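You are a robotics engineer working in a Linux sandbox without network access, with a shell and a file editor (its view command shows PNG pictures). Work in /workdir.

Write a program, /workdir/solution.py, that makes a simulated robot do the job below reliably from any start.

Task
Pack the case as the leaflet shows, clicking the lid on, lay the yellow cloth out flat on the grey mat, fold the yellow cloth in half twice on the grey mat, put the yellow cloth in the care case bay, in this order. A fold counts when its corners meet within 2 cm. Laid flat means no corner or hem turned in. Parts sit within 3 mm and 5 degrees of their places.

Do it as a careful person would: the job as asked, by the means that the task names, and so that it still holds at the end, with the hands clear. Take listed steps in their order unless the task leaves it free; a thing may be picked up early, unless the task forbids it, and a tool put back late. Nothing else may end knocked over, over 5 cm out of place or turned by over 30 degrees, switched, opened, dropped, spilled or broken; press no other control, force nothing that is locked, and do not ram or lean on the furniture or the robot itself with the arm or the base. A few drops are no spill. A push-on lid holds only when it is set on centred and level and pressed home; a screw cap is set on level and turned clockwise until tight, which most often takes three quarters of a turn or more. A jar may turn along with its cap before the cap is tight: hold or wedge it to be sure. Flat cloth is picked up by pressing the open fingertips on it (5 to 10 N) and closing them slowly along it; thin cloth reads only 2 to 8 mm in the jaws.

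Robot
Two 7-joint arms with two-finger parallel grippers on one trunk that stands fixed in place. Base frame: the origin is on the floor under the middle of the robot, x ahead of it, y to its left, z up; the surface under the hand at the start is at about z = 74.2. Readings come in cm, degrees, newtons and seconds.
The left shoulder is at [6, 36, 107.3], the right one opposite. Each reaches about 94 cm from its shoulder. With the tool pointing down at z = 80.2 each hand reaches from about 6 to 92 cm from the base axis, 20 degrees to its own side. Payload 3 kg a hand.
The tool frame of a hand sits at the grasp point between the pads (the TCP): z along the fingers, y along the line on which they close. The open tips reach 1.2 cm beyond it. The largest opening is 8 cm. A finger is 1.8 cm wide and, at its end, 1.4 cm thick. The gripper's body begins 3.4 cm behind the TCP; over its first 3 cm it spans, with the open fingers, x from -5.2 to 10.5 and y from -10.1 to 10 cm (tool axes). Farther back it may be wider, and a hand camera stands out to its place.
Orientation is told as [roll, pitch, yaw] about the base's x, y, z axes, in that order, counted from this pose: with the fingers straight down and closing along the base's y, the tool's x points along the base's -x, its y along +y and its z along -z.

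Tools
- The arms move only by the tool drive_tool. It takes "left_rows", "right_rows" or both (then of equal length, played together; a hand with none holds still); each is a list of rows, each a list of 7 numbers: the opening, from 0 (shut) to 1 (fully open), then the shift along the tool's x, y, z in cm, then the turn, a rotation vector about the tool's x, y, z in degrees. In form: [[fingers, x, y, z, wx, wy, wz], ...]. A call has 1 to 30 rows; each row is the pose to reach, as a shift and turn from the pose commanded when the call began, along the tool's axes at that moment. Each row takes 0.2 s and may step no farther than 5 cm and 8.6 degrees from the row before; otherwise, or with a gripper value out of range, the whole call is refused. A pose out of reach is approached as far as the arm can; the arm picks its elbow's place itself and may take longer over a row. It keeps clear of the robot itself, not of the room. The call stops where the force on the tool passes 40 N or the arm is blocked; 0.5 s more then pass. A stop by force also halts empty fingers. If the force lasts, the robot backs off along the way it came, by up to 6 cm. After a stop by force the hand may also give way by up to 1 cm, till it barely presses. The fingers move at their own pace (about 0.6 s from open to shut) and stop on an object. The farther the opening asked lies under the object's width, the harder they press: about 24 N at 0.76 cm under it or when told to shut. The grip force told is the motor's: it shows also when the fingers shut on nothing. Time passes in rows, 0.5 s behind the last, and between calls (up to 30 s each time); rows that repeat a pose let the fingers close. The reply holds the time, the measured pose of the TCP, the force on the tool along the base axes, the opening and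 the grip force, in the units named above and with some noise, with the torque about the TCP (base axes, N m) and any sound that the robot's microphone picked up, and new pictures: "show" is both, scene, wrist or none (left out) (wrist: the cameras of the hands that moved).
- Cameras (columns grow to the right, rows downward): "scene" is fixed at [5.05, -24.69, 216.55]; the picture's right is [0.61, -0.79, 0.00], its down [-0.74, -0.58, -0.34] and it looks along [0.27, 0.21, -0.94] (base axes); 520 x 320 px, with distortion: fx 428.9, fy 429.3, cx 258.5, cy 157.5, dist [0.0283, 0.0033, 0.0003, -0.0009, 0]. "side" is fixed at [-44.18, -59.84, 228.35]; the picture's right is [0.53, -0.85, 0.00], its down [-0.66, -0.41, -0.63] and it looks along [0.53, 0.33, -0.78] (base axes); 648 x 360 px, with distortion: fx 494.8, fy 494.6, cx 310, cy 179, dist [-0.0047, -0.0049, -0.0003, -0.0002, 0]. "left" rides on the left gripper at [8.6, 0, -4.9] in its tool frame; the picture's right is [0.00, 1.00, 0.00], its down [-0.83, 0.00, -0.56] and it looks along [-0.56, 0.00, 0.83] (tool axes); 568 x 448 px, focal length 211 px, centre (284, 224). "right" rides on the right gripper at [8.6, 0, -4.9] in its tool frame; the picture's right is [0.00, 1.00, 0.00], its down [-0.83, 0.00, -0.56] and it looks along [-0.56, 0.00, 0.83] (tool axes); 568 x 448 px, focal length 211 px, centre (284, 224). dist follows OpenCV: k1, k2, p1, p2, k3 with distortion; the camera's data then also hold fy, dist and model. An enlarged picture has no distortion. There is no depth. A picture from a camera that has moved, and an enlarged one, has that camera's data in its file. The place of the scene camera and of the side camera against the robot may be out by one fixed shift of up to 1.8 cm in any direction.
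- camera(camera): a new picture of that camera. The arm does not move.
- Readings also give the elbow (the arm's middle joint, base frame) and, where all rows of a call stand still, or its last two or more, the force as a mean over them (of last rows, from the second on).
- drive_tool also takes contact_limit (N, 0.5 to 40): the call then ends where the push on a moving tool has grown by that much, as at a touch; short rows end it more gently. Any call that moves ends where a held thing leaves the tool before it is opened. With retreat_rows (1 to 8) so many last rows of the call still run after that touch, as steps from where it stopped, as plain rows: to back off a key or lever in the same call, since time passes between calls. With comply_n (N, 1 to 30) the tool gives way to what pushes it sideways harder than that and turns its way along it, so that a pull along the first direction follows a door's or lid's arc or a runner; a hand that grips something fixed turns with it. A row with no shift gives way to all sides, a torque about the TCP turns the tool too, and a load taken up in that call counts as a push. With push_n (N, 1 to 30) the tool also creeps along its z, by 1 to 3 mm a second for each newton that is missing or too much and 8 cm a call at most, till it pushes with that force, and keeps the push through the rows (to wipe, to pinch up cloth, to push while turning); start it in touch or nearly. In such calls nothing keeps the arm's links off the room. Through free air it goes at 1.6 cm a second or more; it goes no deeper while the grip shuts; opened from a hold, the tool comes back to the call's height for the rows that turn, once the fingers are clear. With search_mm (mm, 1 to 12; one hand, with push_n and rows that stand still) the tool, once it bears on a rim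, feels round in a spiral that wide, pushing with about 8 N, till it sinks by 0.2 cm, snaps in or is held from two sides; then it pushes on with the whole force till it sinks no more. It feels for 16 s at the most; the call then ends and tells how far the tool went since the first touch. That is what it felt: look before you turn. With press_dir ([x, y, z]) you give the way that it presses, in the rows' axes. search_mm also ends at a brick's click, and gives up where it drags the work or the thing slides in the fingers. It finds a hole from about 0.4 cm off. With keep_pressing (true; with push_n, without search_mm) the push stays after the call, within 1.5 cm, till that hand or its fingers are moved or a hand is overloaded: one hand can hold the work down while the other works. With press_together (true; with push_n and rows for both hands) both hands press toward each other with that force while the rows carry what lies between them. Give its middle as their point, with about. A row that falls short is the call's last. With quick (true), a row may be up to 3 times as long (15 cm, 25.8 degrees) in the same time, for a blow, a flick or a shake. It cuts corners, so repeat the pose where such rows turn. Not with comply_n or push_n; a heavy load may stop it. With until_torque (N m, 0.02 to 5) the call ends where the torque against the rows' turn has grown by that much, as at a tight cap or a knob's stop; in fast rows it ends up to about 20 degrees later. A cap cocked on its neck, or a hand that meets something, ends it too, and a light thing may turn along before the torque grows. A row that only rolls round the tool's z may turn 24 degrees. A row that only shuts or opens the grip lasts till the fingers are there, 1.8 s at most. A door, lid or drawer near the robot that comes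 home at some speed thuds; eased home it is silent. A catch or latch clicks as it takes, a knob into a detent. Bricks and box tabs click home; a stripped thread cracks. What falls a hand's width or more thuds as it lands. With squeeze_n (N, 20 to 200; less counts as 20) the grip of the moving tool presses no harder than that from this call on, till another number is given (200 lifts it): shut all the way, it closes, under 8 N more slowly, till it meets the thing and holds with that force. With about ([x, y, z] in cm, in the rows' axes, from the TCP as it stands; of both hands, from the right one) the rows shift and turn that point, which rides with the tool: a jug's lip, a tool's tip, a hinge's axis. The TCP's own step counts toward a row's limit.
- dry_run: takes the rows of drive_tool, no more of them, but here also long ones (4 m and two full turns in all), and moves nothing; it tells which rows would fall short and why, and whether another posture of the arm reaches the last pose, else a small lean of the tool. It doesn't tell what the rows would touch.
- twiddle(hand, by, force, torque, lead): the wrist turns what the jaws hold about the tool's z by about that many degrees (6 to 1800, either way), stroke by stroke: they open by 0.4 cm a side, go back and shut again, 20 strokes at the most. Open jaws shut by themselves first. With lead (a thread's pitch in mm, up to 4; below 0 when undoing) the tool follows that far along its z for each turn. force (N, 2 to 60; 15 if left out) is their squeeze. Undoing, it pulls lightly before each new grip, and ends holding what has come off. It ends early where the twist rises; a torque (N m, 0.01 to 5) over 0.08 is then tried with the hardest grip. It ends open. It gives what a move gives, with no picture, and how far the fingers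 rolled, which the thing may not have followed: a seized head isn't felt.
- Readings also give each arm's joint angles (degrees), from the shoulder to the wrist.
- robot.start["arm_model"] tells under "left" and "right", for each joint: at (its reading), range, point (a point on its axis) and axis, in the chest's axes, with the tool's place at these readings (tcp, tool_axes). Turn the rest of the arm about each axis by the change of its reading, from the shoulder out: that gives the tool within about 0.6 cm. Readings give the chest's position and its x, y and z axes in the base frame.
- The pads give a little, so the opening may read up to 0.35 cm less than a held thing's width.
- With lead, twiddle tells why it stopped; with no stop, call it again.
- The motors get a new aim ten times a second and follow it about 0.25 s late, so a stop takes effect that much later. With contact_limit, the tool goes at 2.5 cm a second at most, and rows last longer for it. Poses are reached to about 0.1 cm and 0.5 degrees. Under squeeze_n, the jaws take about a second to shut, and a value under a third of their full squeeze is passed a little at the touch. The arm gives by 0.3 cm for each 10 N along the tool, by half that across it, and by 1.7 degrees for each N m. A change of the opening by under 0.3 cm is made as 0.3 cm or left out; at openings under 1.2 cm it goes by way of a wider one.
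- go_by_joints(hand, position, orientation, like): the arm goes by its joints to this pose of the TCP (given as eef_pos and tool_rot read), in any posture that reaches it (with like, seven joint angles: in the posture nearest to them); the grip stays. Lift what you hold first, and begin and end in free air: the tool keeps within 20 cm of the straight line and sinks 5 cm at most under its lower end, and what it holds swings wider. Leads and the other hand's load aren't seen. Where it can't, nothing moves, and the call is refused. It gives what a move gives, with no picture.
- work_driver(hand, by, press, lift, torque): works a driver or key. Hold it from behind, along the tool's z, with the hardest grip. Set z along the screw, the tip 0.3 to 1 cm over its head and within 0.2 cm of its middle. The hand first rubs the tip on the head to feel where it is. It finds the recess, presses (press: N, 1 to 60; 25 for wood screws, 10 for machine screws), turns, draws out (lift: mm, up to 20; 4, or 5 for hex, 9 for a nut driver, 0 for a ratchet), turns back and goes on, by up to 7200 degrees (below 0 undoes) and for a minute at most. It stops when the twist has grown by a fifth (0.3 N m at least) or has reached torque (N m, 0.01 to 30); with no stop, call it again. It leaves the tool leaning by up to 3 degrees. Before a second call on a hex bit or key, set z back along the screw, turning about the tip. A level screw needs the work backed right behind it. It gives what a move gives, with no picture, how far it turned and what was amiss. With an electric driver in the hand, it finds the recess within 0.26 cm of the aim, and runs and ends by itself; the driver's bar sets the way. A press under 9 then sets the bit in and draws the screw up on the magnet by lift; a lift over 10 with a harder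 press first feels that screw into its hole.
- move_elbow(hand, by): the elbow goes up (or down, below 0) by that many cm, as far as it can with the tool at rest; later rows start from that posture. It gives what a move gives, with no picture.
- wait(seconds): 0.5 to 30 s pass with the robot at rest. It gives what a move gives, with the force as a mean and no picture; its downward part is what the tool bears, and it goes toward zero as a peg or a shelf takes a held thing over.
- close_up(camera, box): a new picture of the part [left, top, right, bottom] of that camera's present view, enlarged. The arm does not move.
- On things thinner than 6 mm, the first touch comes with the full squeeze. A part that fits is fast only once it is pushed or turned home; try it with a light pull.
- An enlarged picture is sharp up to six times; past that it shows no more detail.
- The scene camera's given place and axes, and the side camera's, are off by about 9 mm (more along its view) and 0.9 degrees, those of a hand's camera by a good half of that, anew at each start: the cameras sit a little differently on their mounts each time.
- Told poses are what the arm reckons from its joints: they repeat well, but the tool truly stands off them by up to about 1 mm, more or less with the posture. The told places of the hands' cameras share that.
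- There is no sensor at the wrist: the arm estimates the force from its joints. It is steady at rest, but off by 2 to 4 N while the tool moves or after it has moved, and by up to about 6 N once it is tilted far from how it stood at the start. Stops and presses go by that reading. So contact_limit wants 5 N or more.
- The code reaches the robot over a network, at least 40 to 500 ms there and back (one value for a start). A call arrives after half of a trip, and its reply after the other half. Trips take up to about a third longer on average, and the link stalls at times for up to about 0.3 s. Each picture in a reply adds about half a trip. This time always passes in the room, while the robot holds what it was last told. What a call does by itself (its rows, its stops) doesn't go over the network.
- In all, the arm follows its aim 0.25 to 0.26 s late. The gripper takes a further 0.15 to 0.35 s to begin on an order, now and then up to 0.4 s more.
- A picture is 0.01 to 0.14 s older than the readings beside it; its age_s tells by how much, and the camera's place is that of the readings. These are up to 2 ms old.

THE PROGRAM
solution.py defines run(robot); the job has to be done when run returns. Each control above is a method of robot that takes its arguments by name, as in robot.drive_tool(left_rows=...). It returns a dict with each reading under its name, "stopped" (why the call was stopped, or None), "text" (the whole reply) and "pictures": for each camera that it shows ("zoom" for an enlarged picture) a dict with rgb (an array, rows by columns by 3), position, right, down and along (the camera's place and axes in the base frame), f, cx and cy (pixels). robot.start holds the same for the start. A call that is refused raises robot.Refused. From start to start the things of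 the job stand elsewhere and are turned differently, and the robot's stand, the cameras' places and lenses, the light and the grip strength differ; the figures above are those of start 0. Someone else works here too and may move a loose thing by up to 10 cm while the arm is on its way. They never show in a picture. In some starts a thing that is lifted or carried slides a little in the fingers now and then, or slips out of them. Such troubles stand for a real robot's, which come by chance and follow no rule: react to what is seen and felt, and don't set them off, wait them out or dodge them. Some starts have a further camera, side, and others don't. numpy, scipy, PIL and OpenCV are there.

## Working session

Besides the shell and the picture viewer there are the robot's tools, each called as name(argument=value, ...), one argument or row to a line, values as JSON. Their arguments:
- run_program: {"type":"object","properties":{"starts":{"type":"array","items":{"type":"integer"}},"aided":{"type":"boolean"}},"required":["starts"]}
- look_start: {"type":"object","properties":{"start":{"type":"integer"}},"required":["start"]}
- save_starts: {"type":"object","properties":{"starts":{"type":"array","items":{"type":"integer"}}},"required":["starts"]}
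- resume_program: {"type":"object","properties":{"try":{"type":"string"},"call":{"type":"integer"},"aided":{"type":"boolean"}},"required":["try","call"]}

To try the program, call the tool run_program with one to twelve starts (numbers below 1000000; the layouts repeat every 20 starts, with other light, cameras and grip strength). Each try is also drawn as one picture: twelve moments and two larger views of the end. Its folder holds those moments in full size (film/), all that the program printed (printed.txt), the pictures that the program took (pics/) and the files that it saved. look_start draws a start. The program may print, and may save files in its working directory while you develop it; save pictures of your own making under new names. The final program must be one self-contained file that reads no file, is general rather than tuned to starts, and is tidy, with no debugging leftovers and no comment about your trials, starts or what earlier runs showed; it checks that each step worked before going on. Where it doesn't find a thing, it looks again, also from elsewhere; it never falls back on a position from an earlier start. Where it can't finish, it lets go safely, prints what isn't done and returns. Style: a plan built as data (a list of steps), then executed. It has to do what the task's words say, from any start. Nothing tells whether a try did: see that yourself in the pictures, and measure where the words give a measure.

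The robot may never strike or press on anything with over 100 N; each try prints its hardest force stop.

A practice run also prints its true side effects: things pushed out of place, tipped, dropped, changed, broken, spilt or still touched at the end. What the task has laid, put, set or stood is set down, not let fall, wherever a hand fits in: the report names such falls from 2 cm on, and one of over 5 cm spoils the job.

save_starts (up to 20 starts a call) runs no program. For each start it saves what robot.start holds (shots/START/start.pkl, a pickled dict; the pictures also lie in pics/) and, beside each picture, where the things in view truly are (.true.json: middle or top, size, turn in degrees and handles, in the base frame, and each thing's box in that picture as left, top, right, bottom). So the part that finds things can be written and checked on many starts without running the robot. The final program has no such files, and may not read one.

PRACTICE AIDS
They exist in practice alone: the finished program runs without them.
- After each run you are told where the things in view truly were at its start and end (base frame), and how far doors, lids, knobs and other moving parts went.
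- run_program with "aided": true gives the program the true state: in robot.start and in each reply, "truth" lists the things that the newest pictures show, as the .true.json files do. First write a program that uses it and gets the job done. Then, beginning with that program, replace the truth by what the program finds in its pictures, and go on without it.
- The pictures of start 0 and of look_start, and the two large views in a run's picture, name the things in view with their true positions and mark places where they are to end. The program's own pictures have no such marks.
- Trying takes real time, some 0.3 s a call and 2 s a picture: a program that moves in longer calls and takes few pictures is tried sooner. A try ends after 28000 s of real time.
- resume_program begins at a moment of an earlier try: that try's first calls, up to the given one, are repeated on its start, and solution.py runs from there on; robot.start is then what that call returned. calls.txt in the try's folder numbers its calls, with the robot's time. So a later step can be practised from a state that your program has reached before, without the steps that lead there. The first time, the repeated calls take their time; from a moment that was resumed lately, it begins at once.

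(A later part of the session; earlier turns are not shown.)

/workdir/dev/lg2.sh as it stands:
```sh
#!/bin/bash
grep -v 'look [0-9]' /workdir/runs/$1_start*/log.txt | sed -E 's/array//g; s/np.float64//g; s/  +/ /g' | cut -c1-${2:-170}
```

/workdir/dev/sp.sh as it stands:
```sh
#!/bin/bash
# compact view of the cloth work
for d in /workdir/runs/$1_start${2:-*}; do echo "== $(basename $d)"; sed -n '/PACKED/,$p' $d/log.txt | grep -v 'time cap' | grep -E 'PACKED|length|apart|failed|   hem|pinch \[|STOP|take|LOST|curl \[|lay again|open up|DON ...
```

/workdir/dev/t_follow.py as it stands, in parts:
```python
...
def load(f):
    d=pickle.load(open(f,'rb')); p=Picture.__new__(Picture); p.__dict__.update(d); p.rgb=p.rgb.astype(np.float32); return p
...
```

```bash
cd /workdir; dev/sp.sh 110 | cut -c1-1100
```

```text
== 110_start100
 PACKED@419|S0.3|OPEN|L-135 c2 0.2=0.15|len 35.1|R90 c0 5.7=0.2|apart 24.38|R135 c3 0.2=0.0|R90 c3 0.2=0.21|S0.93|S1.0|S1.0|c0.18|c0.74|c0.05|c0.74|DONE@694 FLAT=0.2 R 0.2|excess 0.59 0.23 0.98|DONE@749 in half=0.38 R 0.21|excess 0.53 0.23 0.99|DONE@834 in half again|excess 0.6 0.28 0.98=0.43|excess 0.57 0.42 0.99|DONE@892 in the bay|
== 110_start104
 PACKED@299|S0.24|OPEN|L-135 c2 0.0=0.0|L-90 c2 0.1=0.0|L-180 c2 0.0=0.14|len 26.96|L-90 c0 0.3=0.0|L-135 c0 0.4=0.22|len 27.17|L-90 c2 0.4=0.0|L-135 c2 1.2=0.14|len 35.6|R90 c1 6.2=0.22|apart 27.88|R135 c0 0.2=0.22|S0.65|OPEN|L45 c1 0.4=0.22|len 27.63|L-90 c3 0.3=0.22|len 34.48|R90 c1 5.7=0.29|apart 24.76|R135 c2 0.2=0.18|S0.89|AGAIN 89 1 1.7T|L-90 c0 0.3=0.0|L-135 c0 0.3=0.0|L-90 c0 0.3=0.18|R45 c3 3.0=0.18|S0.95|STOP 40 N|S1.0|S1.01|c0.36|c1.4|c0.36|c0.24|S0.99|c0.38|c0.86|c0.48|c0.2|DONE@1062 FLAT=0.22 R 0.22|excess 0.31 0.18 0.99|DONE@1109 in half=0.43 R 0.32|excess 0.4 0.5 0.98|DONE@1185 in half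 again|excess 0.43 0.47 0.98|STOPheld=0.43|excess 0.6 0.5 0.98|DONE@1235 in the bay|
== 110_start107
 PACKED@287|S0.27|OPEN|L-135 c2 0.1=0.26|len 35.1|R90 c0 5.5=0.22|apart 22.37|R135 c1 0.2=0.0|R90 c1 0.2=0.34|S0.46|OPEN|L-180 c3 0.5=0.19|len 28.84|R90 c1 4.6=0.24|apart 22.69|R135 c0 0.2=0.24|S0.81|AGAIN -6 -1 1.23F|L135 c2 0.2=0.24|R-90 c1 0.8=0.32|S0.94|S0.99|STOP 40 N|S1.0|c1.14|c0.1|c0.19|curl 36.56 7.04 -0.09 true 2 0.4|DONE@739 FLAT=0.22 R 0.22|excess 0.7 0.28 0.98|DONE@787 in half=0.34 R 0.24|excess 0.38 0.27 0.98|DONE@862 in half again|excess 0.36 0.25 0.98|STOPheld=0.48|excess 0.46 0.42 0.98|DONE@911 in the bay|
== 110_start108
 PACKED@333|S0.2|OPEN|L-135 c0 1.3=0.38|len 25.3|L-90 c2 0.6=0.17|len 33.83|R90 c0 4.4=0.21|apart 21.55|R135 c3 0.8=0.0|R90 c3 0.5=0.21|S0.89|S0.95|AGAIN 15 -1 1.64F|L90 c1 1.8=0.19|R-90 c0 1.2=0.0|R135 c0 0.3|STOP 40 N=0.0|R-90 c0 0.2=0.0|R-180 c0 0.4|STOP other arm|STOP body=0.0|lost77|FAIL|S0.94|OPEN|L-135 c0 0.3=0.0|CLOTH LOST L 34.44 -21.68 76.2|L-90 c0 0.3=0.0|CLOTH LOST L 34.55 -22.38 76.1|L0 c0 0.3=0.23|len 28.75|R90 c2 5.6=0.0|R135 c2 5.3=0.21|apart 21.38|R135 c3 0.2=0.0|R90 c3 0.1=0.29|S0.82|AGAIN 91 -1 0.8F|L90 c2 0.3=0.0|L45 c2 0.2=0.21|R90 c1 3.6=0.0|R135 c1 0.4=0.0|CLOTH LOST R 55.46 -18.78 76.2|R90 c1 0.2=0.19|
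== 110_start109
 PACKED@338|S0.21|OPEN|L-135 c0 6.1=0.36|len 17.28|L-90 c2 6.3=0.23|len 27.54|L-90 c0 0.4=0.21|len 29.9|R90 c2 4.4=0.19|apart 21.15|R135 c1 0.2=0.21|STOPheld|lost99|FAIL|S0.32|OPEN|L-135 c2 7.0=0.17|len 23.99|L-90 c0 2.6=1.07|len 33.6|R90 c2 5.7=0.19|apart 20.59|R135 c1 0.3|STOPheld=0.0|R90 c1 0.1=1.13|S0.91|S0.99|S1.0|curl 35.66 -22.18 -0.04 true 2 0.2|c0.3|c0.18|c0.81|DONE@985 FLAT=0.21 R 0.23|excess 0.8 0.27 0.97|DONE@1042 in half=0.46 R 0.29|excess 0.73 0.31 0.98|DONE@1129 in half again|excess 0.72 0.38 0.97=0.48|excess 0.68 0.54 0.98|DONE@1190 in the bay|
== 110_start110
 PACKED@380|S0.25|OPEN|L-135 c3 0.4=0.19|len 28.78|R90 c2 5.3=0.24|apart 21.65|R135 c2 0.3=0.2|S0.82|S0.92|S0.99|c0.46|c0.38|c0.32|c0.32|DONE@602 FLAT|STOP other arm=0.2 R 0.24|STOP other arm|STOP other arm|STOP other arm|STOP other arm|STOP other arm|STOP other arm|STOP other arm|STOP other arm|STOP other arm|STOP other arm|STOP other arm|STOP other arm|STOP other arm|excess 0.88 3.23 0.88|TROUBLE@751 in half the corners of do not meet|S0.55|AGAIN 89 1 0.85F|L-90 c2 0.6=0.0|L-135 c2 0.2|STOP 40 N=0.0|CLOTH LOST L 43.85 8.96 76.3|L-90 c2 0.1=0.0|L-180 c2 0.2=0.2|R90 c3 2.3|STOP other arm|STOP other arm|STOP other arm|press: not there|STOP other arm|R135 c3 0.2=0.2|S0.92|S1.0|S1.0|c0.46|c0.31|c0.04|c0.65|DONE@1073 FLAT=0.2 R 0.24|excess 0.77 0.2 0.98|DONE@1125 in half=0.36 R 0.15|excess 0.45 0.05 0.97|DONE@1215 in half again|excess 0.4 0.01 0.97|STOPheld=0.54|excess 1.23 0.14 0.94|DONE@1267 in the bay|
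== 110_start113
 PACKED@338|S0.28|OPEN|L-135 c3 3.3=0.19|len 28.01|L-90 c1 1.9=0.21|len 31.8|R90 c3 5.7=0.26|apart 25.01|R135 c2 0.3|STOP other arm|press: not there|STOP other arm|R90 c2 0.2|STOP other arm|press: not there|STOP other arm|R-180 c2 0.3|STOP other arm|press: not there|STOP other arm|R-135 c2 0.2|STOP other arm|press: not there|STOP other arm|FAIL|S0.55|AGAIN 35 1 1.32F|L-90 c1 1.1=0.21|R90 c2 0.6=0.18|S0.95|S0.99|S0.99|c0.08|c0.62|c0.6|c0.41|DONE@783 FLAT=0.21 R 0.21|excess 0.2 0.1 0.99|DONE@828 in half=0.47 R 0.36|excess 0.36 0.36 0.98|DONE@915 in half again|excess 0.31 0.37 0.99=0.49|excess 0.39 0.34 0.99|DONE@966 in the bay|
== 110_start114
 PACKED@358|S0.27|OPEN|L-135 c2 0.1=0.0|L-90 c2 0.2=0.0|L-180 c2 0.2=0.23|len 32.26|R90 c0 5.4=0.0|R135 c0 5.1=0.0|R90 c0 5.0=0.15|apart 23.79|R135 c1 0.1=0.19|S0.64|AGAIN 87 -1 1.25F|L90 c0 0.3=0.0|L45 c0 0.4=0.19|R90 c1 1.1|STOP other arm|STOP body=0.0|lost77|R135 c1 0.3|STOP other arm|STOP body=0.0|CLOTH LOST R 72. -14.62 77.4|R90 c1 0.2|STOP other arm|STOP body=0.0|lost77|R-180 c1 0.3|STOP other arm|STOP body=0.0|lost77|FAIL|STOP other arm|STOP other arm|STOP other arm|STOP other arm|S0.59|AGAIN -3 1 1.8F|L-90 c2 0.4=0.0|L-135 c2 1.0=0.15|R90 c1 0.2=0.27|S0.68|OPEN|L45 c0 0.4=0.0|L-90 c0 0.5=0.15|len 32.19|R90 c2 5.4=0.19|apart 22.87|R135 c3 0.3|STOP other arm=0.19|S0.9|S0.98|S1.01|c0.23|c0.26|curl 75.61 12.89 -0.02 true 0 0.3|c0.23|DONE@1120 FLAT=0.23 R 0.19|excess 0.34 0.35 0.98|DONE@1169 in half=0.49 R 0.34|excess 0.54 0.3 0.98|DONE@1262 in half again|excess 0.57 0.3 0.98=0.46|excess 0.4 0.6 0.98|DONE@1310 in the bay|
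== 110_start115
 PACKED@295|S0.22|OPEN|L-135 c0 2.0=0.27|len 20.24|L-90 c2 0.5=0.0|L-135 c2 1.4=0.2|len 30.25|R90 c1 4.0=0.23|apart 15.6|FAIL|S0.45|OPEN|L-135 c1 1.7=0.23|len 26.9|L-90 c3 0.2=0.27|len 30.03|R90 c1 5.5=0.23|apart 24.09|R135 c2 0.2=0.2|S0.91|S0.95|S0.97|S0.99|curl 43.01 -22.14 -0.1 true 1 0.5|curl 72.09 -20.54 -0.08 true 2 0.3|c0.59|c0.82|S1.0|curl 44.55 -21.14 -0.13 true 1 0.4|curl 73.73 -21.66 -0.07 true 2 0.2|c0.61|c1.0|S1.01|curl 41.84 -22.04 -0.01 true 1 0.2|c0.03|c0.6|c0.7|DONE@857 FLAT=0.2 R 0.2|STOP other arm|STOP other arm|STOP other arm|STOP other arm|STOP other arm|STOP other arm|STOP other arm|STOP other arm|STOP other arm|STOP other arm|excess 1.11 0.12 0.96|DONE@959 in half=0.2 R 0.35=0.23 R 0.31|TROUBLE@1121 in half again the strip could not be pinched|S0.39|OPEN|L45 c1 4.6=0.27|len 27.39|L-90 c2 0.5=0.0|L45 c2 0.4=0.27|len 21.1|L-90 c0 3.2=0.27|len 28.66|L-90 c2 0.5=0.0|L-135 c2 0.5=0.2|len 27.18|L-90 c0 0.4=0.2|FAIL|
== 110_start116
 PACKED@494|S0.23|OPEN|L-135 c2 0.3=0.0|L-90 c2 0.1=0.0|L-180 c2 0.1=0.16|len 26.26|L-90 c0 0.1=0.0|L-135 c0 0.2=0.21|len 32.24|R90 c2 5.6=0.18|apart 22.92|R135 c1 0.2=0.21|S0.87|S0.94|S0.98|S1.0|curl 46.41 -17.09 -0.03 true 2 0.4|c0.05|c0.75|c0.39|DONE@896 FLAT=0.23 R 0.23|excess 0.43 0.08 0.99|DONE@951 in half=0.29 R 0.21|excess 0.67 0.17 0.98|DONE@1047 in half again|excess 0.74 0.2 0.97=0.29|excess 0.38 0.6 0.98|DONE@1100 in the bay|
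== 110_start118
 PACKED@401|S0.29|OPEN|L-135 c2 0.1=0.2|len 35.12|R90 c0 5.6=0.2|apart 24.74|R135 c3 1.4=0.21|S0.93|S0.98|S0.98|S0.99|S1.0|curl 51.33 -18. -0.03 true 0 0.2|c0.25|c0.22|c0.38|DONE@719 FLAT|STOP other arm|STOP other arm|press: not there|TROUBLE@743 in half could not be pinched|STOP other arm|STOP other arm|STOP other arm|S0.97|S1.0|S1.01|c0.14|c0.35|c0.26|c0.21|DONE@850 FLAT|STOP other arm|STOP other arm|press: not there|TROUBLE@875 in half could not be pinched|STOP other arm|STOP other arm|STOP other arm|S0.97|STOP other arm|STOP other arm|S1.01|S1.0|c0.17|c0.38|c0.18|c0.17|DONE@1010 FLAT|STOP other arm|STOP other arm|press: not there|TROUBLE@1035 in half could not be pinched|STOP other arm|STOP other arm|STOP other arm|S0.97|STOP other arm|STOP other arm|S1.01|S1.01|c0.18|c0.39|c0.18|c0.25|DONE@1170 FLAT|STOP other arm|STOP other arm|press: not there|TROUBLE@1207 in half could not be pinched|STOP other arm|STOP other arm|STOP other arm|S0.97|STOP other arm|STOP other arm|S1.01|S1.01|c0.18|c0.46|c0.09|c0.17|DONE@1343 FLAT|STOP other arm|STOP other arm|press: not there|TROUBLE@1368 in 
== 110_start119
 PACKED@288|S0.19|OPEN|L45 c2 8.6=0.28|len 17.81|L-90 c1 0.8|STOP 40 N=0.2|len 32.61|R90 c3 5.2=0.2|apart 26.07|R135 c2 0.2|STOP other arm|press: not there|STOP other arm|R90 c2 0.1|STOP other arm|press: not there|STOP other arm|R-180 c2 0.2|STOP other arm|press: not there|STOP other arm|R45 c2 0.1|STOP other arm|STOP other arm|STOP body=0.0|lost77|FAIL|S0.71|AGAIN 53 1 1.73F|L-90 c1 0.4=0.2|R90 c2 1.1=0.3|S0.95|S1.0|S1.01|c0.49|c0.31|c0.54|curl 41.29 7.26 -0.04 true 0 0.4|DONE@739 FLAT=0.25 R 0.2|STOP other arm|STOP other arm|STOP other arm|STOP other arm|STOP other arm|STOP other arm|STOP other arm|STOP other arm|STOP other arm|excess 1.01 0.08 0.95|DONE@864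 in half=0.2 R 0.33=0.2 R 0.38|TROUBLE@1013 in half again the strip could not be pinched|S0.45|OPEN|L45 c3 6.6=0.2|len 26.13|L-90 c2 0.5=0.0|L45 c2 0.3=0.17|len 25.31|L-90 c0 0.4=0.07|L-135 c0 0.4=0.2|len 23.81|L-90 c3 5.5=0.35|len 23.62|L-90 c0 0.3=0.2|FAIL|
```

```bash
cd /workdir && for s in 118 115 119 110; do echo "== $s"; awk '/DONE lay/{on=1} on{print} /TROUBLE|DONE fold/{if(on)exit}' runs/110_start$s/log.txt | grep -v 'look [0-9]' | sed -E 's/array//g; s/np.float64//g; s/  +/ /g; s/row [0-9]+ \(row/(row/; s/the arm would meet the other arm/MEET/' | cut -c1-150 | head -32; done
```

```text
== 118
 719.3 1156 DONE lay the cloth out flat on the mat
 719.3 1156 STATE [[51.2,-18.2,0.1],[50.2,10.9,0.1],[79.8,12.5,0.1],[80.5,-17.0,0.1]] 1.0 0.4 {}
 719.3 1156 FLAT size
 727.8 1165 crowded (row 1: MEET; short by 1.8 cm and 0.0 degrees) [[20.4, 22.61, 133.39], [31.6, -17.8, 116.29]]
 730.0 1168 elbows [[20.4, 22.61, 133.39], [33.19, -22.11, 118.9]]
 731.0 1169 crowded (row 2: MEET; short by 1.6 cm and 0.0 degrees) [[20.8, 20.91, 132.21], [33.19, -22.11, 118.9]]
 732.7 1171 elbows [[20.8, 20.91, 132.21], [33.21, -22.12, 118.79]]
 733.5 1172 crowded (row 1: MEET; short by 1.6 cm and 0.0 degrees) [[20.8, 20.91, 132.21], [33.21, -22.12, 118.79]]
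 735.2 1174 elbows [[20.8, 20.91, 132.21], [33.21, -22.12, 118.79]]
 735.9 1174 crowded (row 1: MEET; short by 1.7 cm and 0.0 degrees) [[20.8, 20.91, 132.21], [33.21, -22.12, 118.79]]
 737.7 1176 elbows [[20.8, 20.91, 132.21], [33.21, -22.12, 118.79]]
 738.4 1177 crowded (row 1: MEET; short by 1.7 cm and 0.0 degrees) [[20.8, 20.91, 132.21], [33.21, -22.12, 118.79]]
 740.3 1179 elbows [[20.8, 20.91, 132.21], [33.21, -22.12, 118.79]]
 741.0 1180 STOP (row 1: MEET; short by 1.7 cm and 0.0 degrees) None
 741.8 1181 crowded (row 1: MEET; short by 4.0 cm and 5.0 degrees) [[20.8, 20.91, 132.21], [33.21, -22.12, 118.79]]
 743.5 1183 elbows [[20.8, 20.91, 132.21], [33.21, -22.12, 118.79]]
 743.5 1183 STOP (row 1: MEET; short by 4.0 cm and 5.0 degrees) None
 743.5 1183 press: not there
 743.5 1183 TROUBLE fold the cloth in half the cloth could not be pinched
== 115
 857.0 1656 DONE lay the cloth out flat on the mat
 857.0 1656 STATE [[41.4,7.2,0.8],[41.7,-22.2,0.1],[71.5,-21.5,0.1],[70.6,7.6,0.1]] 1.0 0.8 {}
 857.0 1656 FLAT size
 865.5 1664 crowded (row 2: MEET; short by 2.7 cm and 0.0 degrees) [[20.21, 24.51, 134.4], [26.12, -16.9, 124.6]]
 868.9 1668 elbows [[10.39, 15.89, 132.68], [28.1, -22.49, 127.22]]
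 876.7 1681 press ('l', ([42.93, -7.24, 0.02, 0. ]), ([-0.01, -0.11, 0.15]), (2.4)) ('r', ([69.63, -6.9 , 0.13, 0. ]), ([ 0.12, -0.02, 0.2 ]), (4.3))
 884.4 1708 pinch [('left', 0.2), ('right', 0.2)]
 884.4 1708 pinched [[41.4,4.9,0.6],[41.7,-19.9,0.1],[71.5,-19.4,0.1],[70.6,5.4,0.1]] 0.86 2.4 {}
 886.5 1714 crowded (row 5: MEET; short by 1.4 cm and 0.0 degrees) [[17.3, 18.78, 132.71], [29.41, -18.5, 121.8]]
 888.2 1718 elbows [[17.3, 18.78, 132.71], [29.41, -18.5, 121.8]]
 889.4 1722 crowded (row 2: MEET; short by 1.3 cm and 0.0 degrees) [[17.4, 18.89, 132.69], [29.69, -18.8, 121.8]]
 891.1 1727 elbows [[17.4, 18.89, 132.69], [29.69, -18.8, 121.8]]
 892.1 1729 crowded (row 2: MEET; short by 1.4 cm and 0.0 degrees) [[17.3, 18.81, 132.71], [29.5, -18.71, 121.9]]
 893.8 1733 elbows [[17.3, 18.81, 132.59], [29.5, -18.71, 121.9]]
 894.9 1736 crowded (row 2: MEET; short by 1.3 cm and 0.0 degrees) [[17.29, 18.91, 132.7], [28.9, -17.72, 121.8]]
 896.6 1741 elbows [[17.29, 18.91, 132.7], [28.9, -17.72, 121.8]]
 897.4 1743 crowded (row 1: MEET; short by 0.9 cm and 0.0 degrees) [[17.2, 19.19, 132.99], [28.83, -17.7, 121.79]]
 899.1 1747 elbows [[17.2, 19.19, 132.99], [28.83, -17.7, 121.79]]
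 900.0 1749 STOP stopped in row 2 (left hand): the arm was blocked (arm near the other arm); the commanded pose is now the meas None
 901.0 1752 crowded (row 2: MEET; short by 0.9 cm and 0.0 degrees) [[17.01, 19.5, 133.32], [28.19, -16.89, 121.7]]
 902.9 1757 elbows [[17.0, 19.6, 133.29], [29.21, -18.59, 122.3]]
 903.9 1759 STOP stopped in row 3 (left hand): the arm was blocked (arm near the other arm); the commanded pose is now the meas None
 904.9 1762 crowded (row 2: MEET; short by 0.8 cm and 0.0 degrees) [[16.91, 19.81, 133.5], [28.8, -17.89, 122.11]]
 906.7 1766 elbows [[16.91, 19.81, 133.5], [28.8, -17.89, 122.11]]
 907.6 1768 STOP stopped in row 2 (left hand): the arm was blocked (arm near the other arm); the commanded pose is now the meas None
 908.4 1771 crowded (row 1: MEET; short by 0.5 cm and 0.0 degrees) [[16.9, 20.0, 133.6], [28.71, -17.8, 122.11]]
 910.1 1775 elbows [[16.9, 20.0, 133.6], [28.72, -17.8, 122.21]]
 910.9 1777 crowded (row 1: MEET; short by 0.5 cm and 0.0 degrees) [[16.9, 20.0, 133.6], [28.2, -16.99, 121.9]]
 912.8 1781 elbows [[16.9, 20.0, 133.6], [29.12, -18.61, 122.5]]
 913.6 1785 crowded (row 1: MEET; short by 0.4 cm and 0.0 degrees) [[16.8, 20.1, 133.69], [29.1, -18.61, 122.39]]
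 915.3 1791 elbows [[16.8, 20.1, 133.69], [29.1, -18.61, 122.39]]
 916.2 1794 STOP stopped in row 2 (left hand): the arm was blocked (arm near the other arm); the commanded pose is now the meas None
== 119
 739.5 1572 DONE lay the cloth out flat on the mat
 739.5 1572 STATE [[40.9,7.4,0.1],[70.3,7.4,0.5],[71.0,-21.9,0.1],[41.7,-22.0,0.2]] 1.0 0.7 {}
 739.5 1572 FLAT size
 748.8 1580 crowded (row 2: MEET; short by 1.9 cm and 0.0 degrees) [[24.9, 28.41, 132.79], [26.01, -16.89, 124.61]]
 751.1 1582 elbows [[24.91, 28.4, 132.9], [28.11, -22.7, 127.3]]
 758.0 1592 press ('l', ([42.74, -7.31, 0.12, 0. ]), ([0.01, 0.03, 0.12]), (3.1)) ('r', ([69.7 , -7.25, 1.08, 0. ]), ([0. , 0.02, 0.13]), (4.3))
 767.0 1619 pinch [('left', 0.25), ('right', 0.2)]
 767.0 1619 pinched [[41.0,5.2,0.1],[70.4,5.1,0.5],[71.1,-19.7,0.1],[41.8,-19.8,0.2]] 0.87 2.5 {}
 768.1 1625 crowded (row 2: MEET; short by 0.7 cm and 0.0 degrees) [[29.2, 25.01, 127.5], [27.7, -14.0, 118.01]]
 770.8 1634 elbows [[33.29, 30.0, 124.1], [30.52, -18.99, 120.58]]
 772.3 1640 crowded (row 3: MEET; short by 1.3 cm and 0.0 degrees) [[31.91, 32.3, 126.79], [28.51, -16.51, 120.7]]
 774.5 1648 elbows [[34.98, 36.5, 122.39], [29.08, -17.6, 121.19]]
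 775.5 1652 STOP stopped in row 2 (left hand): the arm was blocked (arm near the other arm); the commanded pose is now the meas None
 778.7 1665 crowded (row 3: MEET; short by 1.6 cm and 0.0 degrees) [[17.2, 19.0, 132.8], [28.01, -16.3, 121.31]]
 780.8 1672 elbows [[17.3, 19.01, 132.82], [28.8, -17.6, 121.8]]
 782.0 1676 crowded (row 2: MEET; short by 1.6 cm and 0.0 degrees) [[17.29, 18.89, 132.69], [28.2, -16.89, 121.63]]
 784.0 1682 elbows [[17.29, 18.89, 132.69], [29.42, -18.8, 122.22]]
 785.1 1687 crowded (row 2: MEET; short by 1.0 cm and 0.0 degrees) [[17.2, 19.29, 133.11], [29.1, -18.11, 121.91]]
 787.1 1694 elbows [[17.2, 19.29, 133.11], [29.1, -18.1, 121.99]]
 788.0 1697 crowded (row 1: MEET; short by 0.8 cm and 0.0 degrees) [[17.12, 19.5, 133.21], [28.79, -17.69, 121.89]]
 789.9 1705 elbows [[17.12, 19.5, 133.21], [28.69, -17.69, 121.88]]
 790.8 1708 crowded (row 1: MEET; short by 0.6 cm and 0.0 degrees) [[17.01, 19.7, 133.39], [28.6, -17.29, 121.69]]
 792.7 1714 elbows [[16.99, 19.6, 133.3], [28.6, -17.29, 121.69]]
 793.6 1716 STOP stopped in row 2 (left hand): the arm was blocked (arm near the other arm); the commanded pose is now the meas None
 794.7 1721 crowded (row 2: MEET; short by 0.9 cm and 0.0 degrees) [[16.9, 19.79, 133.49], [28.2, -16.6, 121.5]]
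 796.7 1727 elbows [[16.9, 19.79, 133.49], [28.81, -17.8, 121.9]]
 797.8 1731 STOP stopped in row 3 (left hand): the arm was blocked (arm near the other arm); the commanded pose is now the meas None
 798.6 1734 crowded (row 1: MEET; short by 0.5 cm and 0.0 degrees) [[16.78, 20.1, 133.7], [28.68, -17.69, 121.99]]
 800.5 1739 elbows [[16.78, 20.1, 133.7], [28.68, -17.69, 121.99]]
 801.5 1742 STOP stopped in row 2 (left hand): the arm was blocked (arm near the other arm); the commanded pose is now the meas None
 802.4 1745 crowded (row 1: MEET; short by 0.4 cm and 0.0 degrees) [[16.7, 20.39, 133.9], [28.41, -17.31, 121.9]]
 804.3 1750 elbows [[16.7, 20.39, 133.9], [28.41, -17.31, 121.9]]
== 110
 602.5 975 DONE lay the cloth out flat on the mat
 602.5 975 STATE [[70.0,-11.0,0.8],[40.7,-10.7,0.1],[40.8,17.8,0.1],[69.7,18.5,0.1]] 0.98 0.8 {}
 602.5 975 FLAT size
 612.9 984 crowded (row 2: MEET; short by 2.0 cm and 0.0 degrees) [[23.5, 36.42, 134.91], [24.89, -14.5, 122.99]]
 615.9 987 elbows [[27.5, 41.89, 131.19], [27.81, -20.0, 125.62]]
 619.7 991 crowded (row 5: MEET; short by 2.1 cm and 0.0 degrees) [[32.71, 38.2, 125.9], [28.31, -14.2, 117.09]]
 622.1 993 elbows [[32.71, 38.2, 125.9], [29.11, -15.4, 117.72]]
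 623.5 994 crowded (row 2: MEET; short by 1.9 cm and 0.0 degrees) [[32.71, 38.2, 125.9], [28.71, -14.9, 117.41]]
 625.6 995 elbows [[32.71, 38.2, 125.9], [28.71, -14.9, 117.41]]
 627.7 996 crowded (row 2: MEET; short by 2.1 cm and 0.0 degrees) [[32.71, 38.2, 125.9], [28.59, -14.8, 117.5]]
 630.2 999 elbows [[34.6, 42.49, 121.59], [29.31, -15.7, 117.89]]
 631.4 1001 crowded (row 2: MEET; short by 1.8 cm and 0.0 degrees) [[34.6, 42.49, 121.59], [28.91, -15.09, 117.51]]
 633.7 1003 elbows [[35.0, 43.49, 120.28], [28.91, -15.09, 117.51]]
 634.9 1005 crowded (row 2: MEET; short by 2.1 cm and 0.0 degrees) [[35.0, 43.49, 120.28], [28.8, -14.99, 117.7]]
 637.4 1007 elbows [[35.7, 46.2, 116.22], [29.31, -15.7, 117.89]]
 638.6 1008 STOP (row 2: MEET; short by 1.8 cm and 0.0 degrees) None
 643.6 1012 crowded (row 10: MEET; short by 0.4 cm and 0.0 degrees) [[22.31, 21.51, 131.6], [29.9, -15.71, 116.39]]
 646.9 1017 elbows [[12.68, 12.61, 129.09], [29.9, -15.69, 116.31]]
 648.3 1019 crowded (row 3: MEET; short by 0.4 cm and 0.0 degrees) [[12.91, 12.63, 129.01], [29.99, -15.7, 116.08]]
 650.5 1021 elbows [[12.91, 12.63, 129.01], [30.0, -15.7, 116.21]]
 654.0 1027 press ('l', ([42.06, 3.25, -0.93, 0. ]), ([-0. , 0. , 0.15]), (4.5)) ('r', ([68.6 , 3.53, -0.17, 0. ]), ([0.01, 0.06, 0.15]), (3.7))
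 661.4 1048 crowded (row 1: MEET; short by 0.3 cm and 0.0 degrees) [[12.9, 12.58, 128.99], [29.6, -14.91, 115.41]]
 663.8 1055 elbows [[12.9, 12.58, 128.99], [29.6, -14.91, 115.41]]
 666.8 1066 pinch [('left', 0.2), ('right', 0.24)]
 666.8 1066 pinched [[70.3,-8.8,0.8],[40.9,-8.9,0.1],[40.7,16.0,0.1],[69.8,16.2,0.1]] 0.88 2.7 {}
 667.8 1070 crowded (row 1: MEET; short by 0.4 cm and 0.0 degrees) [[12.69, 12.98, 129.49], [29.8, -15.39, 116.01]]
 670.0 1077 elbows [[12.69, 12.98, 129.49], [29.8, -15.39, 116.01]]
 671.0 1080 STOP stopped in row 2 (left hand): the arm was blocked (arm near the other arm); the commanded pose is now the meas None
 672.0 1084 crowded (row 1: MEET; short by 0.4 cm and 0.0 degrees) [[12.72, 13.11, 129.6], [29.8, -15.39, 116.01]]
 674.3 1091 elbows [[12.72, 13.11, 129.6], [29.8, -15.39, 116.01]]
 675.4 1095 STOP stopped in row 2 (left hand): the arm was blocked (arm near the other arm); the commanded pose is now the meas None
 676.4 1099 crowded (row 1: MEET; short by 0.4 cm and 0.0 degrees) [[12.59, 13.31, 129.91], [29.68, -15.4, 116.11]]
```

```bash
cd /workdir && head -c 1500 runs/110_start118/calls.txt; ls runs/110_start118 | grep -v look; sed -n 1,24p dev/mock.py; ls dev
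```

```text
1 2.5 s drive_tool
2 3.5 s drive_tool
3 3.6 s camera
4 7.3 s drive_tool
5 11.7 s drive_tool
6 13.0 s drive_tool
7 15.4 s drive_tool
8 15.4 s close_up
9 17.2 s drive_tool
10 17.3 s close_up
11 21.3 s drive_tool
12 22.3 s drive_tool
13 22.3 s close_up
14 24.1 s drive_tool
15 24.2 s close_up
16 28.2 s drive_tool
17 32.1 s drive_tool
18 32.1 s close_up
19 34.0 s drive_tool
20 34.0 s close_up
21 38.0 s drive_tool
22 39.0 s drive_tool
23 39.0 s close_up
24 40.9 s drive_tool
25 40.9 s close_up
26 46.5 s drive_tool
27 49.2 s drive_tool
28 49.3 s close_up
29 53.0 s drive_tool
30 53.0 s close_up
31 56.1 s drive_tool
32 58.6 s drive_tool
33 58.7 s close_up
34 61.7 s drive_tool
35 61.8 s close_up
36 69.5 s drive_tool
37 69.5 s close_up
38 70.9 s drive_tool
39 72.2 s drive_tool
40 74.1 s drive_tool
41 76.3 s drive_tool
42 81.3 s drive_tool
43 83.9 s drive_tool
44 85.3 s drive_tool
45 87.0 s drive_tool
46 90.8 s drive_tool
47 95.2 s drive_tool
48 95.2 s close_up
49 96.6 s drive_tool
50 98.0 s drive_tool
51 98.9 s drive_tool
52 99.9 s drive_tool
53 101.8 s drive_tool
54 103.3 s drive_tool
55 107.1 s drive_tool
56 108.5 s drive_tool
57 111.8 s drive_tool
58 111.9 s close_up
59 114.2 s drive_tool
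60 115.2 s drive_tool
61 118.3 s drive_tool
62 119.5 s drive_tool
63 121.3 s drive_tool
64 121.3 s close_up
65 126.1 s drive_tool
66 126.2 s close_up
67 127.7 s drive_tool
68 129.1 s drive_tool
69 130.9 s drive_tool
70 133.5 s drive_tool
71 139.9 s drive_tool
72 141.2 s drive_tool
73 144.4 s drive_tobench.pkl
calls.txt
film
film.png
log.txt
pics
printed.txt
shots.png
solution.py
import os,sys,glob; os.makedirs('/tmp/mock',exist_ok=True); os.chdir('/tmp/mock')
exec(open('/workdir/solution.py').read())
Rig.look=_look
class R:
    class Refused(Exception): pass
    def __init__(s,M):
        s.M=np.array(M,float); s.P={h:(np.array([40,56*SIDE[h],106.]),attitude()) for h in HANDS}; s.w=dict.fromkeys(HANDS,8.); s.t=0; s.poly=None; s.trace=[]
        s.start=s.st(); s.start['chest position']=[0,0,107.3]
    def st(s):
        d={'stopped':None,'text':'','clock':s.t,'truth':[]}
        for h,(p,a) in s.P.items():
            d[h+'_eef_pos']=p.tolist(); d[h+'_tool_rot']=Rotation.from_matrix(a@attitude()).as_euler('xyz',degrees=True).tolist()
            d[h+'_width']=max(s.w[h],.4); d[h+'_contact_force']=[0,0,5]; d[h+'_joint angles']=[0]*7
        return d
    def drive_tool(s,**k):
        for h in HANDS:
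            if h+'_rows' in k:
                p,a=s.P[h]; last=np.zeros(7); assert 0<len(k[h+'_rows'])<=30
                for r in map(np.array,k[h+'_rows']):
                    assert 0<=r[0]<=1 and np.linalg.norm(r[1:4]-last[1:4])<=5 and (Rotation.from_rotvec(r[4:],degrees=True)*Rotation.from_rotvec(last[4:],degrees=True).inv()).magnitude()<np.radians(8.6),(r,last); last=r
                s.P[h]=(p+a@r[1:4],a@turn(r[4:])); s.w[h]=r[0]*8; n=len(k[h+'_rows'])
        s.t+=.2*n+.7; s.trace.append(s.st())
        if V: print('%.0f'%s.t,*[(h[0],_RIG[0].pose.__func__(type('o',(),{'state':s.st(),'wrist_yaw':_RIG[0].wrist_yaw})(),h).round(0).tolist(),round(float(s.w[h]),1)) for h in HANDS if h+'_rows' in k])
        return s.st()
a1.py
a2.py
base0.py
base1.py
c1.py
c2.py
c3.py
c4.py
c5.py
c6.py
c7.py
c8.py
c9.py
chead.py
chead2.py
chead_old.py
devhead.py
e1.py
e2.py
e3.py
e4.py
e5.py
ed1.py
ed2.py
f1.py
fd.sh
full.py
g0.py
g1.py
g2.py
g3.py
l2.sh
lay.py
lg.sh
lg2.sh
lib.py
lo.sh
mk.sh
mkfull.sh
mock.py
pk.py
sheet.py
show.sh
sp.sh
src_bak1
src_bak2
src_bak3
stow_corner.txt
sub.py
surv.py
surv2.py
surv3.py
t_cal.py
t_case.py
t_col.py
t_curl.py
t_curl2.py
t_e.py
t_follow.py
t_held.py
t_hem.py
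t_holes.py
t_holes2.py
t_ly.py
t_ly2.py
t_ly3.py
t_near.py
t_parts.py
t_short.py
t_side.py
t_tin.py
t_tin2.py
t_v.py
t_wax.py
tmp.py
tops.py
util.py
variant
x_dbg.py
x_lie.py
x_pack.py
```

```bash
cd /workdir && f(){ echo "== $1 $2"; awk -v a=$2 -v b=$3 '$1>=a && $1<=b' runs/110_start$1/log.txt | grep -v -E 'look [0-9]|elbows' | sed -E 's/array//g; s/np.float64//g; s/  +/ /g; s/row [0-9]+ \(row/(row/; s/the arm would meet the other arm/MEET/; s/; the commanded.*//' | cut -c1-150 | awk '/crowded/{c++; if(c>1)next} !/crowded/{c=0} {print}' | head -${4:-16}; }; for s in 113 119 114 108 110; do grep -n -m40 -E 'STOP' runs/110_start$s/log.txt | awk '{print $2}' | tr '\n' ' '; echo; done
```

```text
189.6 510.1 523.6 546.6 560.1 581.2 594.6 614.6 628.1 
367.8 454.8 469.5 490.1 504.8 527.9 542.7 568.9 586.1 587.0 775.5 793.6 797.8 801.5 814.0 817.7 822.6 838.1 841.9 
77.0 163.8 641.9 642.7 669.9 670.7 699.1 699.9 728.8 729.7 753.5 767.0 780.4 793.9 2000 
650.3 709.4 710.4 
638.6 671.0 675.4 679.7 684.1 688.5 692.8 705.3 713.4 717.9 719.4 720.7 722.0 741.9 792.9 863.9 897.2 915.6 932.6 2247 
```

```bash
cd /workdir && f(){ echo "== $1 $2"; awk -v a=$2 -v b=$3 '$1+0>=a && $1+0<=b' runs/110_start$1/log.txt | grep -v -E 'look [0-9]|elbows' | sed -E 's/array//g; s/np.float64//g; s/  +/ /g; s/row [0-9]+ \(row/(row/; s/the arm would meet the other arm/MEET/; s/; the commanded.*//' | cut -c1-150 | awk '/crowded/{c++; if(c>1)next} !/crowded/{c=0} {print}' | head -${4:-16}; }; f 113 475 524; f 119 415 456; f 119 560 590; f 114 590 645; f 114 725 795; f 108 600 712 30; f 110 825 900
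```

```text
== 113 475
 475.0 751 crowded (row 4: MEET; short by 0.8 cm and 0.0 degrees) [[12.59, 18.51, 134.11], [-9.02, -7.28, 111.1]]
 491.0 803 trailing [54.62 -2.91] 91.03 0.08 true 2 0.3
 491.0 803 apart 25.01
 491.0 803 take right 135.0 true 2 0.3
 496.1 819 crowded (row 2: MEET; short by 2.9 cm and 0.0 degrees) [[13.8, 19.19, 134.21], [18.8, -20.71, 133.21]]
 510.1 850 STOP (row 2: MEET; short by 2.8 cm and 0.0 degrees) None
 510.1 850 press: not there
 510.9 852 crowded (row 1: MEET; short by 2.0 cm and 0.0 degrees) [[16.31, 21.59, 134.69], [18.61, -20.61, 133.19]]
 523.6 891 STOP (row 1: MEET; short by 2.0 cm and 0.0 degrees) None
== 119 415
 420.1 689 hung [[59.1,-3.6,12.7],[66.1,16.3,26.1],[69.6,0.5,7.9],[68.4,-17.3,26.1]] 0.45 29.8 {}
 420.1 689 [(0.2, ([-0.9, 0.7, -0.2])), (0.2, ([-0.7, 0.3, -0.6]))]
 435.4 741 trailing [63.47 1.25] 90.34 0.06 true 2 0.2
 435.4 741 apart 26.07
 435.4 741 take right 135.0 true 2 0.2
 440.9 758 crowded (row 3: MEET; short by 1.5 cm and 0.0 degrees) [[6.7, 9.61, 126.4], [21.68, -13.1, 124.51]]
 454.8 799 STOP (row 1: MEET; short by 1.5 cm and 0.0 degrees) None
 454.8 799 press: not there
 455.7 802 crowded (row 1: MEET; short by 1.8 cm and 0.0 degrees) [[6.7, 9.61, 126.4], [21.68, -13.1, 124.51]]
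== 119 560
 560.5 1158 crowded (row 2: MEET; short by 0.9 cm and 0.0 degrees) [[18.18, 21.4, 133.8], [25.6, -15.8, 123.91]]
 568.9 1191 STOP (row 1: MEET; short by 0.8 cm and 0.0 degrees) None
 570.1 1195 crowded (row 3: MEET; short by 0.4 cm and 0.0 degrees) [[18.18, 21.4, 133.8], [25.99, -16.09, 123.81]]
 586.1 1250 STOP (row 3: MEET; short by 0.5 cm and 0.0 degrees) None
 587.0 1254 STOP (row 1: the arm would meet the robot's body; short by 0.0 cm and 0.0 degrees) None
 587.0 1254 press ('r', ([60.61, 0.97, 50.13, 0. ]), ([ 0.03, -0. , 1.96]), (1.0))
== 114 590
 595.2 1042 press ('l', ([ 50.04, -12.99, -47.52, 0. ]), ([-0.01, 0.02, 0.19]), (3.9))
 602.0 1056 pinch [('left', 0.0)]
 602.0 1056 pinched [[48.5,-14.6,0.1],[74.8,-16.1,1.1],[76.0,11.5,1.4],[56.1,-7.9,0.2]] 0.67 2.4 {}
 602.0 1056 CLOTH LOST {'left'} [([ 50. , -12.95, 76.21])]
 605.9 1061 take left 45.0 true 0 0.4
 613.4 1071 press ('l', ([ 50.86, -12.24, -92.52, 0. ]), ([0.05, 0.07, 0.21]), (4.0))
 621.1 1091 pinch [('left', 0.19)]
 621.1 1091 pinched [[48.8,-14.7,0.1],[74.3,-16.9,0.2],[75.6,11.0,1.4],[55.0,-8.0,0.4]] 0.66 2.3 {}
 621.1 1091 take right 90.0 true 1 1.1
 627.6 1111 crowded (row 4: MEET; short by 0.6 cm and 0.0 degrees) [[33.78, 24.41, 120.0], [30.21, -16.4, 117.09]]
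 641.9 1150 STOP (row 2: MEET; short by 0.4 cm and 0.0 degrees) None
 642.7 1152 STOP (row 1: the arm would meet the robot's body; short by 0.0 cm and 0.0 degrees) None
 642.7 1152 press ('r', ([ 72.73, -13.98, 42.48, 0. ]), ([0. , 0.01, 0.93]), (1.0))
== 114 725
 726.0 1399 crowded (row 2: MEET; short by 0.3 cm and 0.0 degrees) [[36.59, 28.39, 115.8], [29.89, -16.59, 118.11]]
 728.8 1407 STOP (row 2: MEET; short by 0.4 cm and 0.0 degrees) None
 729.7 1411 STOP (row 1: the arm would meet the robot's body; short by 0.0 cm and 0.0 degrees) None
 729.7 1411 press ('r', ([ 71.91, -14.14, 132.48, -0. ]), ([0.05, 0.04, 1.15]), (0.9))
 734.2 1423 pinch [('right', 0.0)]
 734.2 1423 pinched [[48.8,-14.7,0.1],[74.3,-16.9,0.2],[75.6,11.0,1.4],[55.0,-8.0,0.4]] 0.66 2.4 {}
 734.2 1423 CLOTH LOST {'right'} [([ 71.9 , -14.13, 77.27])]
 738.0 1434 step failed
 740.9 1440 crowded (row 4: MEET; short by 1.0 cm and 0.0 degrees) [[35.6, 29.78, 119.62], [27.81, -17.19, 122.7]]
 753.5 1452 STOP (row 1: MEET; short by 1.0 cm and 0.0 degrees) None
 754.3 1454 crowded (row 1: MEET; short by 2.4 cm and 0.0 degrees) [[35.6, 29.78, 119.62], [27.81, -17.19, 122.7]]
 767.0 1481 STOP (row 1: MEET; short by 2.4 cm and 0.0 degrees) None
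 767.8 1484 crowded (row 1: MEET; short by 2.4 cm and 0.0 degrees) [[35.6, 29.78, 119.62], [27.81, -17.19, 122.7]]
 780.4 1510 STOP (row 1: MEET; short by 2.4 cm and 0.0 degrees) None
 781.2 1513 crowded (row 1: MEET; short by 2.4 cm and 0.0 degrees) [[35.6, 29.78, 119.62], [27.81, -17.19, 122.7]]
 793.9 1541 STOP (row 1: MEET; short by 2.4 cm and 0.0 degrees) None
== 108 600
 604.9 1105 pinch [('left', 0.19)]
 604.9 1105 pinched [[32.7,-25.3,0.1],[30.0,0.5,0.1],[53.6,9.2,0.9],[59.4,-17.6,0.1]] 0.95 2.2 {}
 604.9 1105 take right -90.0 true 0 1.2
 617.2 1134 press ('r', ([ 35.1 , -23.31, 150. , -0. ]), ([-0. , -0.03, 0.31]), (1.5))
 625.0 1156 pinch [('right', 0.0)]
 625.0 1156 pinched [[32.9,-24.6,0.1],[30.0,0.5,0.1],[53.5,9.0,0.9],[59.3,-17.4,0.1]] 0.93 2.2 {}
 625.0 1156 CLOTH LOST {'right'} [([ 35.08, -23.33, 76.39])]
 629.1 1167 take right 135.0 true 0 0.3
 641.3 1205 press ('r', ([ 34.65, -21.91, 15. , 0. ]), ([-0. , 0.08, 0.3 ]), (3.5))
 650.3 1233 STOP close stopped in row 9 (right hand): the force on the tool passed its limit at 40 N (the readings are from after the
 655.2 1246 pinch [('right', 0.0)]
 655.2 1246 pinched [[32.4,-25.1,0.1],[30.0,0.5,0.1],[53.5,9.0,0.9],[59.3,-17.4,0.1]] 0.94 2.2 {}
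 655.2 1246 CLOTH LOST {'right'} [([ 34.58, -21.85, 76.45])]
 659.8 1258 take right -90.0 true 0 0.2
 671.7 1292 press ('r', ([ 33.91, -22.34, 150. , -2.19]), ([ 0.04, -0.03, 0.26]), (3.7))
 679.9 1316 pinch [('right', 0.0)]
 679.9 1316 pinched [[32.7,-24.4,0.1],[30.0,0.5,0.1],[53.5,8.9,0.9],[59.3,-17.5,0.1]] 0.94 2.2 {}
 679.9 1316 CLOTH LOST {'right'} [([ 33.92, -22.34, 76.38])]
 684.2 1328 take right -180.0 true 0 0.4
 692.9 1350 crowded (row 5: MEET; short by 0.5 cm and 0.0 degrees) [[16.7, 19.5, 133.39], [16.8, -22.19, 134.91]]
 709.4 1394 STOP (row 2: MEET; short by 0.4 cm and 0.0 degrees) None
 710.4 1396 STOP (row 1: the arm would meet the robot's body; short by 0.0 cm and 0.0 degrees) None
 710.4 1396 press ('r', ([ 34.75, -21.27, 60. , 0. ]), ([ 0. , -0.01, 0.7 ]), (3.1))
== 110 825
 831.8 1469 press ('l', ([ 43.68, 8.24, -45.09, 0. ]), ([ 0.06, -0.09, 0.14]), (1.9))
 841.7 1509 pinch [('left', 0.2)]
 841.7 1509 pinched [[71.6,-2.3,0.7],[42.8,-6.0,0.1],[41.4,11.6,1.7],[68.4,12.6,0.1]] 0.55 2.3 {}
 841.7 1509 take right 90.0 true 3 2.3
 847.3 1529 crowded (row 3: MEET; short by 0.6 cm and 1.0 degrees) [[21.91, 22.3, 132.3], [35.01, -23.5, 115.7]]
 863.9 1580 STOP (row 1: MEET; short by 0.4 cm and 1.0 degrees) None
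 863.9 1580 untwist (row 1: MEET; short by 0.4 cm and 1.0 degrees) [5.7, 77.5, 73.3, 63.6, -92.2, 89.8, -66.4]
 878.7 1625 crowded (row 15: MEET; short by 2.8 cm and 1.0 degrees) [[21.91, 22.3, 132.3], [33.58, -23.9, 120.01]]
 897.2 1686 STOP (row 1: MEET; short by 0.4 cm and 0.0 degrees) None
 898.2 1690 crowded (row 1: MEET; short by 0.4 cm and 0.0 degrees) [[16.8, 16.31, 130.99], [36.59, -25.21, 110.7]]
```

```bash
cd /workdir && cat > dev/t_k.py <<'E'
import glob,pickle,sys,numpy as np
np.set_printoptions(precision=1,suppress=True)
for s,t in ((113,491),(119,435.4)):
    for f in sorted(glob.glob('runs/110_start%d/look*.pkl'%s)):
        d=pickle.load(open(f,'rb'))
        if abs(d['clock']-t)<1:
            print(s,f,d['pose'],[x['own_corners'] for x in d['truth'] if x['name']=='yellow cloth'])
E
python3 dev/t_k.py; awk '$1+0>=440 && $1+0<=500' runs/110_start113/log.txt | cut -c1-200; ls runs/110_start113/film; python3 -c "
import pickle;d=pickle.load(open('/workdir/shots/0/start.pkl','rb'));print(d['arm_model']['right'])"
```

```text
113 runs/110_start113/look041.pkl [58.2  2.7 93.  45.1 24.2  0. ] [[[49.3, 4.7, 74.3], [38.1, 13.9, 76.0], [54.8, -3.2, 74.3], [29.8, -12.2, 74.3]]]
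119 runs/110_start119/look036.pkl [60.5  0.8 93.1 45.2 23.9  0.1] [[[48.0, -3.4, 74.3], [41.3, 15.1, 74.7], [63.7, 1.3, 74.3], [42.5, -17.7, 74.3]]]
 441.7  648    look 40 right
 441.7  648 trailing [49.62 -8.7 ] 88.54 0.08 true 3 0.3
 441.7  648    length 31.8
 441.7  648    take right 90.0 true 3 5.7
 448.2  666 press ('r', array([53.23, -3.26, 20.55,  0.  ]), array([0.02, 0.01, 0.11]), np.float64(5.1))
 460.0  700 pinch [('right', 0.26)]
 460.0  700    pinched [[45.7,9.3,0.1],[51.9,22.7,2.4],[58.7,5.5,0.1],[51.2,-7.3,0.2]] 0.52 4.7 {}
 466.4  720    hung [[58.4,4.3,9.9],[62.7,15.0,27.3],[64.2,-3.6,11.8],[58.0,-15.1,26.6]] 0.38 29.8 {}
 466.4  720     [(0.21, array([-2.3,  0.4,  0.3])), (0.26, array([-0.4,  0.4, -0.9]))]
 475.0  751    crowded row 4 (row 4: the arm would meet the other arm; short by 0.8 cm and 0.0 degrees) [[12.59, 18.51, 134.11], [-9.02, -7.28, 111.1]]
 477.0  758    elbows [[14.21, 20.09, 134.6], [-8.29, -7.21, 112.82]]
 477.8  760    crowded row 1 (row 1: the arm would meet the other arm; short by 0.7 cm and 0.0 degrees) [[14.21, 20.0, 134.5], [-8.3, -7.11, 112.72]]
 479.5  765    elbows [[14.21, 20.0, 134.5], [-8.3, -7.11, 112.72]]
 480.3  767    crowded row 1 (row 1: the arm would meet the other arm; short by 0.4 cm and 0.0 degrees) [[14.19, 19.8, 134.4], [-8.31, -7.18, 112.79]]
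 482.0  772    elbows [[14.19, 19.8, 134.4], [-8.31, -7.18, 112.79]]
 491.0  803    look 41 right
 491.0  803 trailing [54.62 -2.91] 91.03 0.08 true 2 0.3
 491.0  803    apart 25.01
 491.0  803    take right 135.0 true 2 0.3
 496.1  819    crowded row 2 (row 2: the arm would meet the other arm; short by 2.9 cm and 0.0 degrees) [[13.8, 19.19, 134.21], [18.8, -20.71, 133.21]]
 498.2  824    elbows [[16.3, 21.6, 134.69], [18.8, -20.71, 133.21]]
 499.2  827    crowded row 2 (row 2: the arm would meet the other arm; short by 2.8 cm and 0.0 degrees) [[16.31, 21.49, 134.71], [18.79, -20.61, 133.1]]
00_0s.png
01_38s.png
02_84s.png
03_109s.png
04_162s.png
05_229s.png
06_328s.png
07_456s.png
08_625s.png
09_733s.png
10_860s.png
11_969s.png
{'at': [31.82, -0.99, 4.05, 128.2, 0.05, 52.78, 35.78], 'range': [[-164.0, 164.0], [-99.0, 99.0], [-164.0, 164.0], [6.0, 174.0], [-164.0, 164.0], [-33.0, 179.0], [-209.0, 119.0]], 'point': [[6.0, -36.0, 0.0], [6.0, -36.0, 0.0], [5.54, -36.29, 31.6], [12.22, -31.46, 31.74], [41.06, -10.63, 15.08], [41.06, -10.63, 15.08], [48.19, -5.48, 4.38]], 'axis': [[0.0, 0.0, 1.0], [-0.5273, 0.8497, 0.0], [-0.0147, -0.0091, 0.9999], [-0.5859, 0.8104, -0.0012], [0.6458, 0.466, -0.6048], [-0.5855, 0.8107, -0.0005], [0.0003, -0.0004, -1.0]], 'slides': [False, False, False, False, False, False, False], 'tcp': [48.2, -5.49, -5.62], 'tool_axes': [[-1.0, -0.001, -0.0003], [-0.001, 1.0, -0.0004], [0.0003, -0.0004, -1.0]]}
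```

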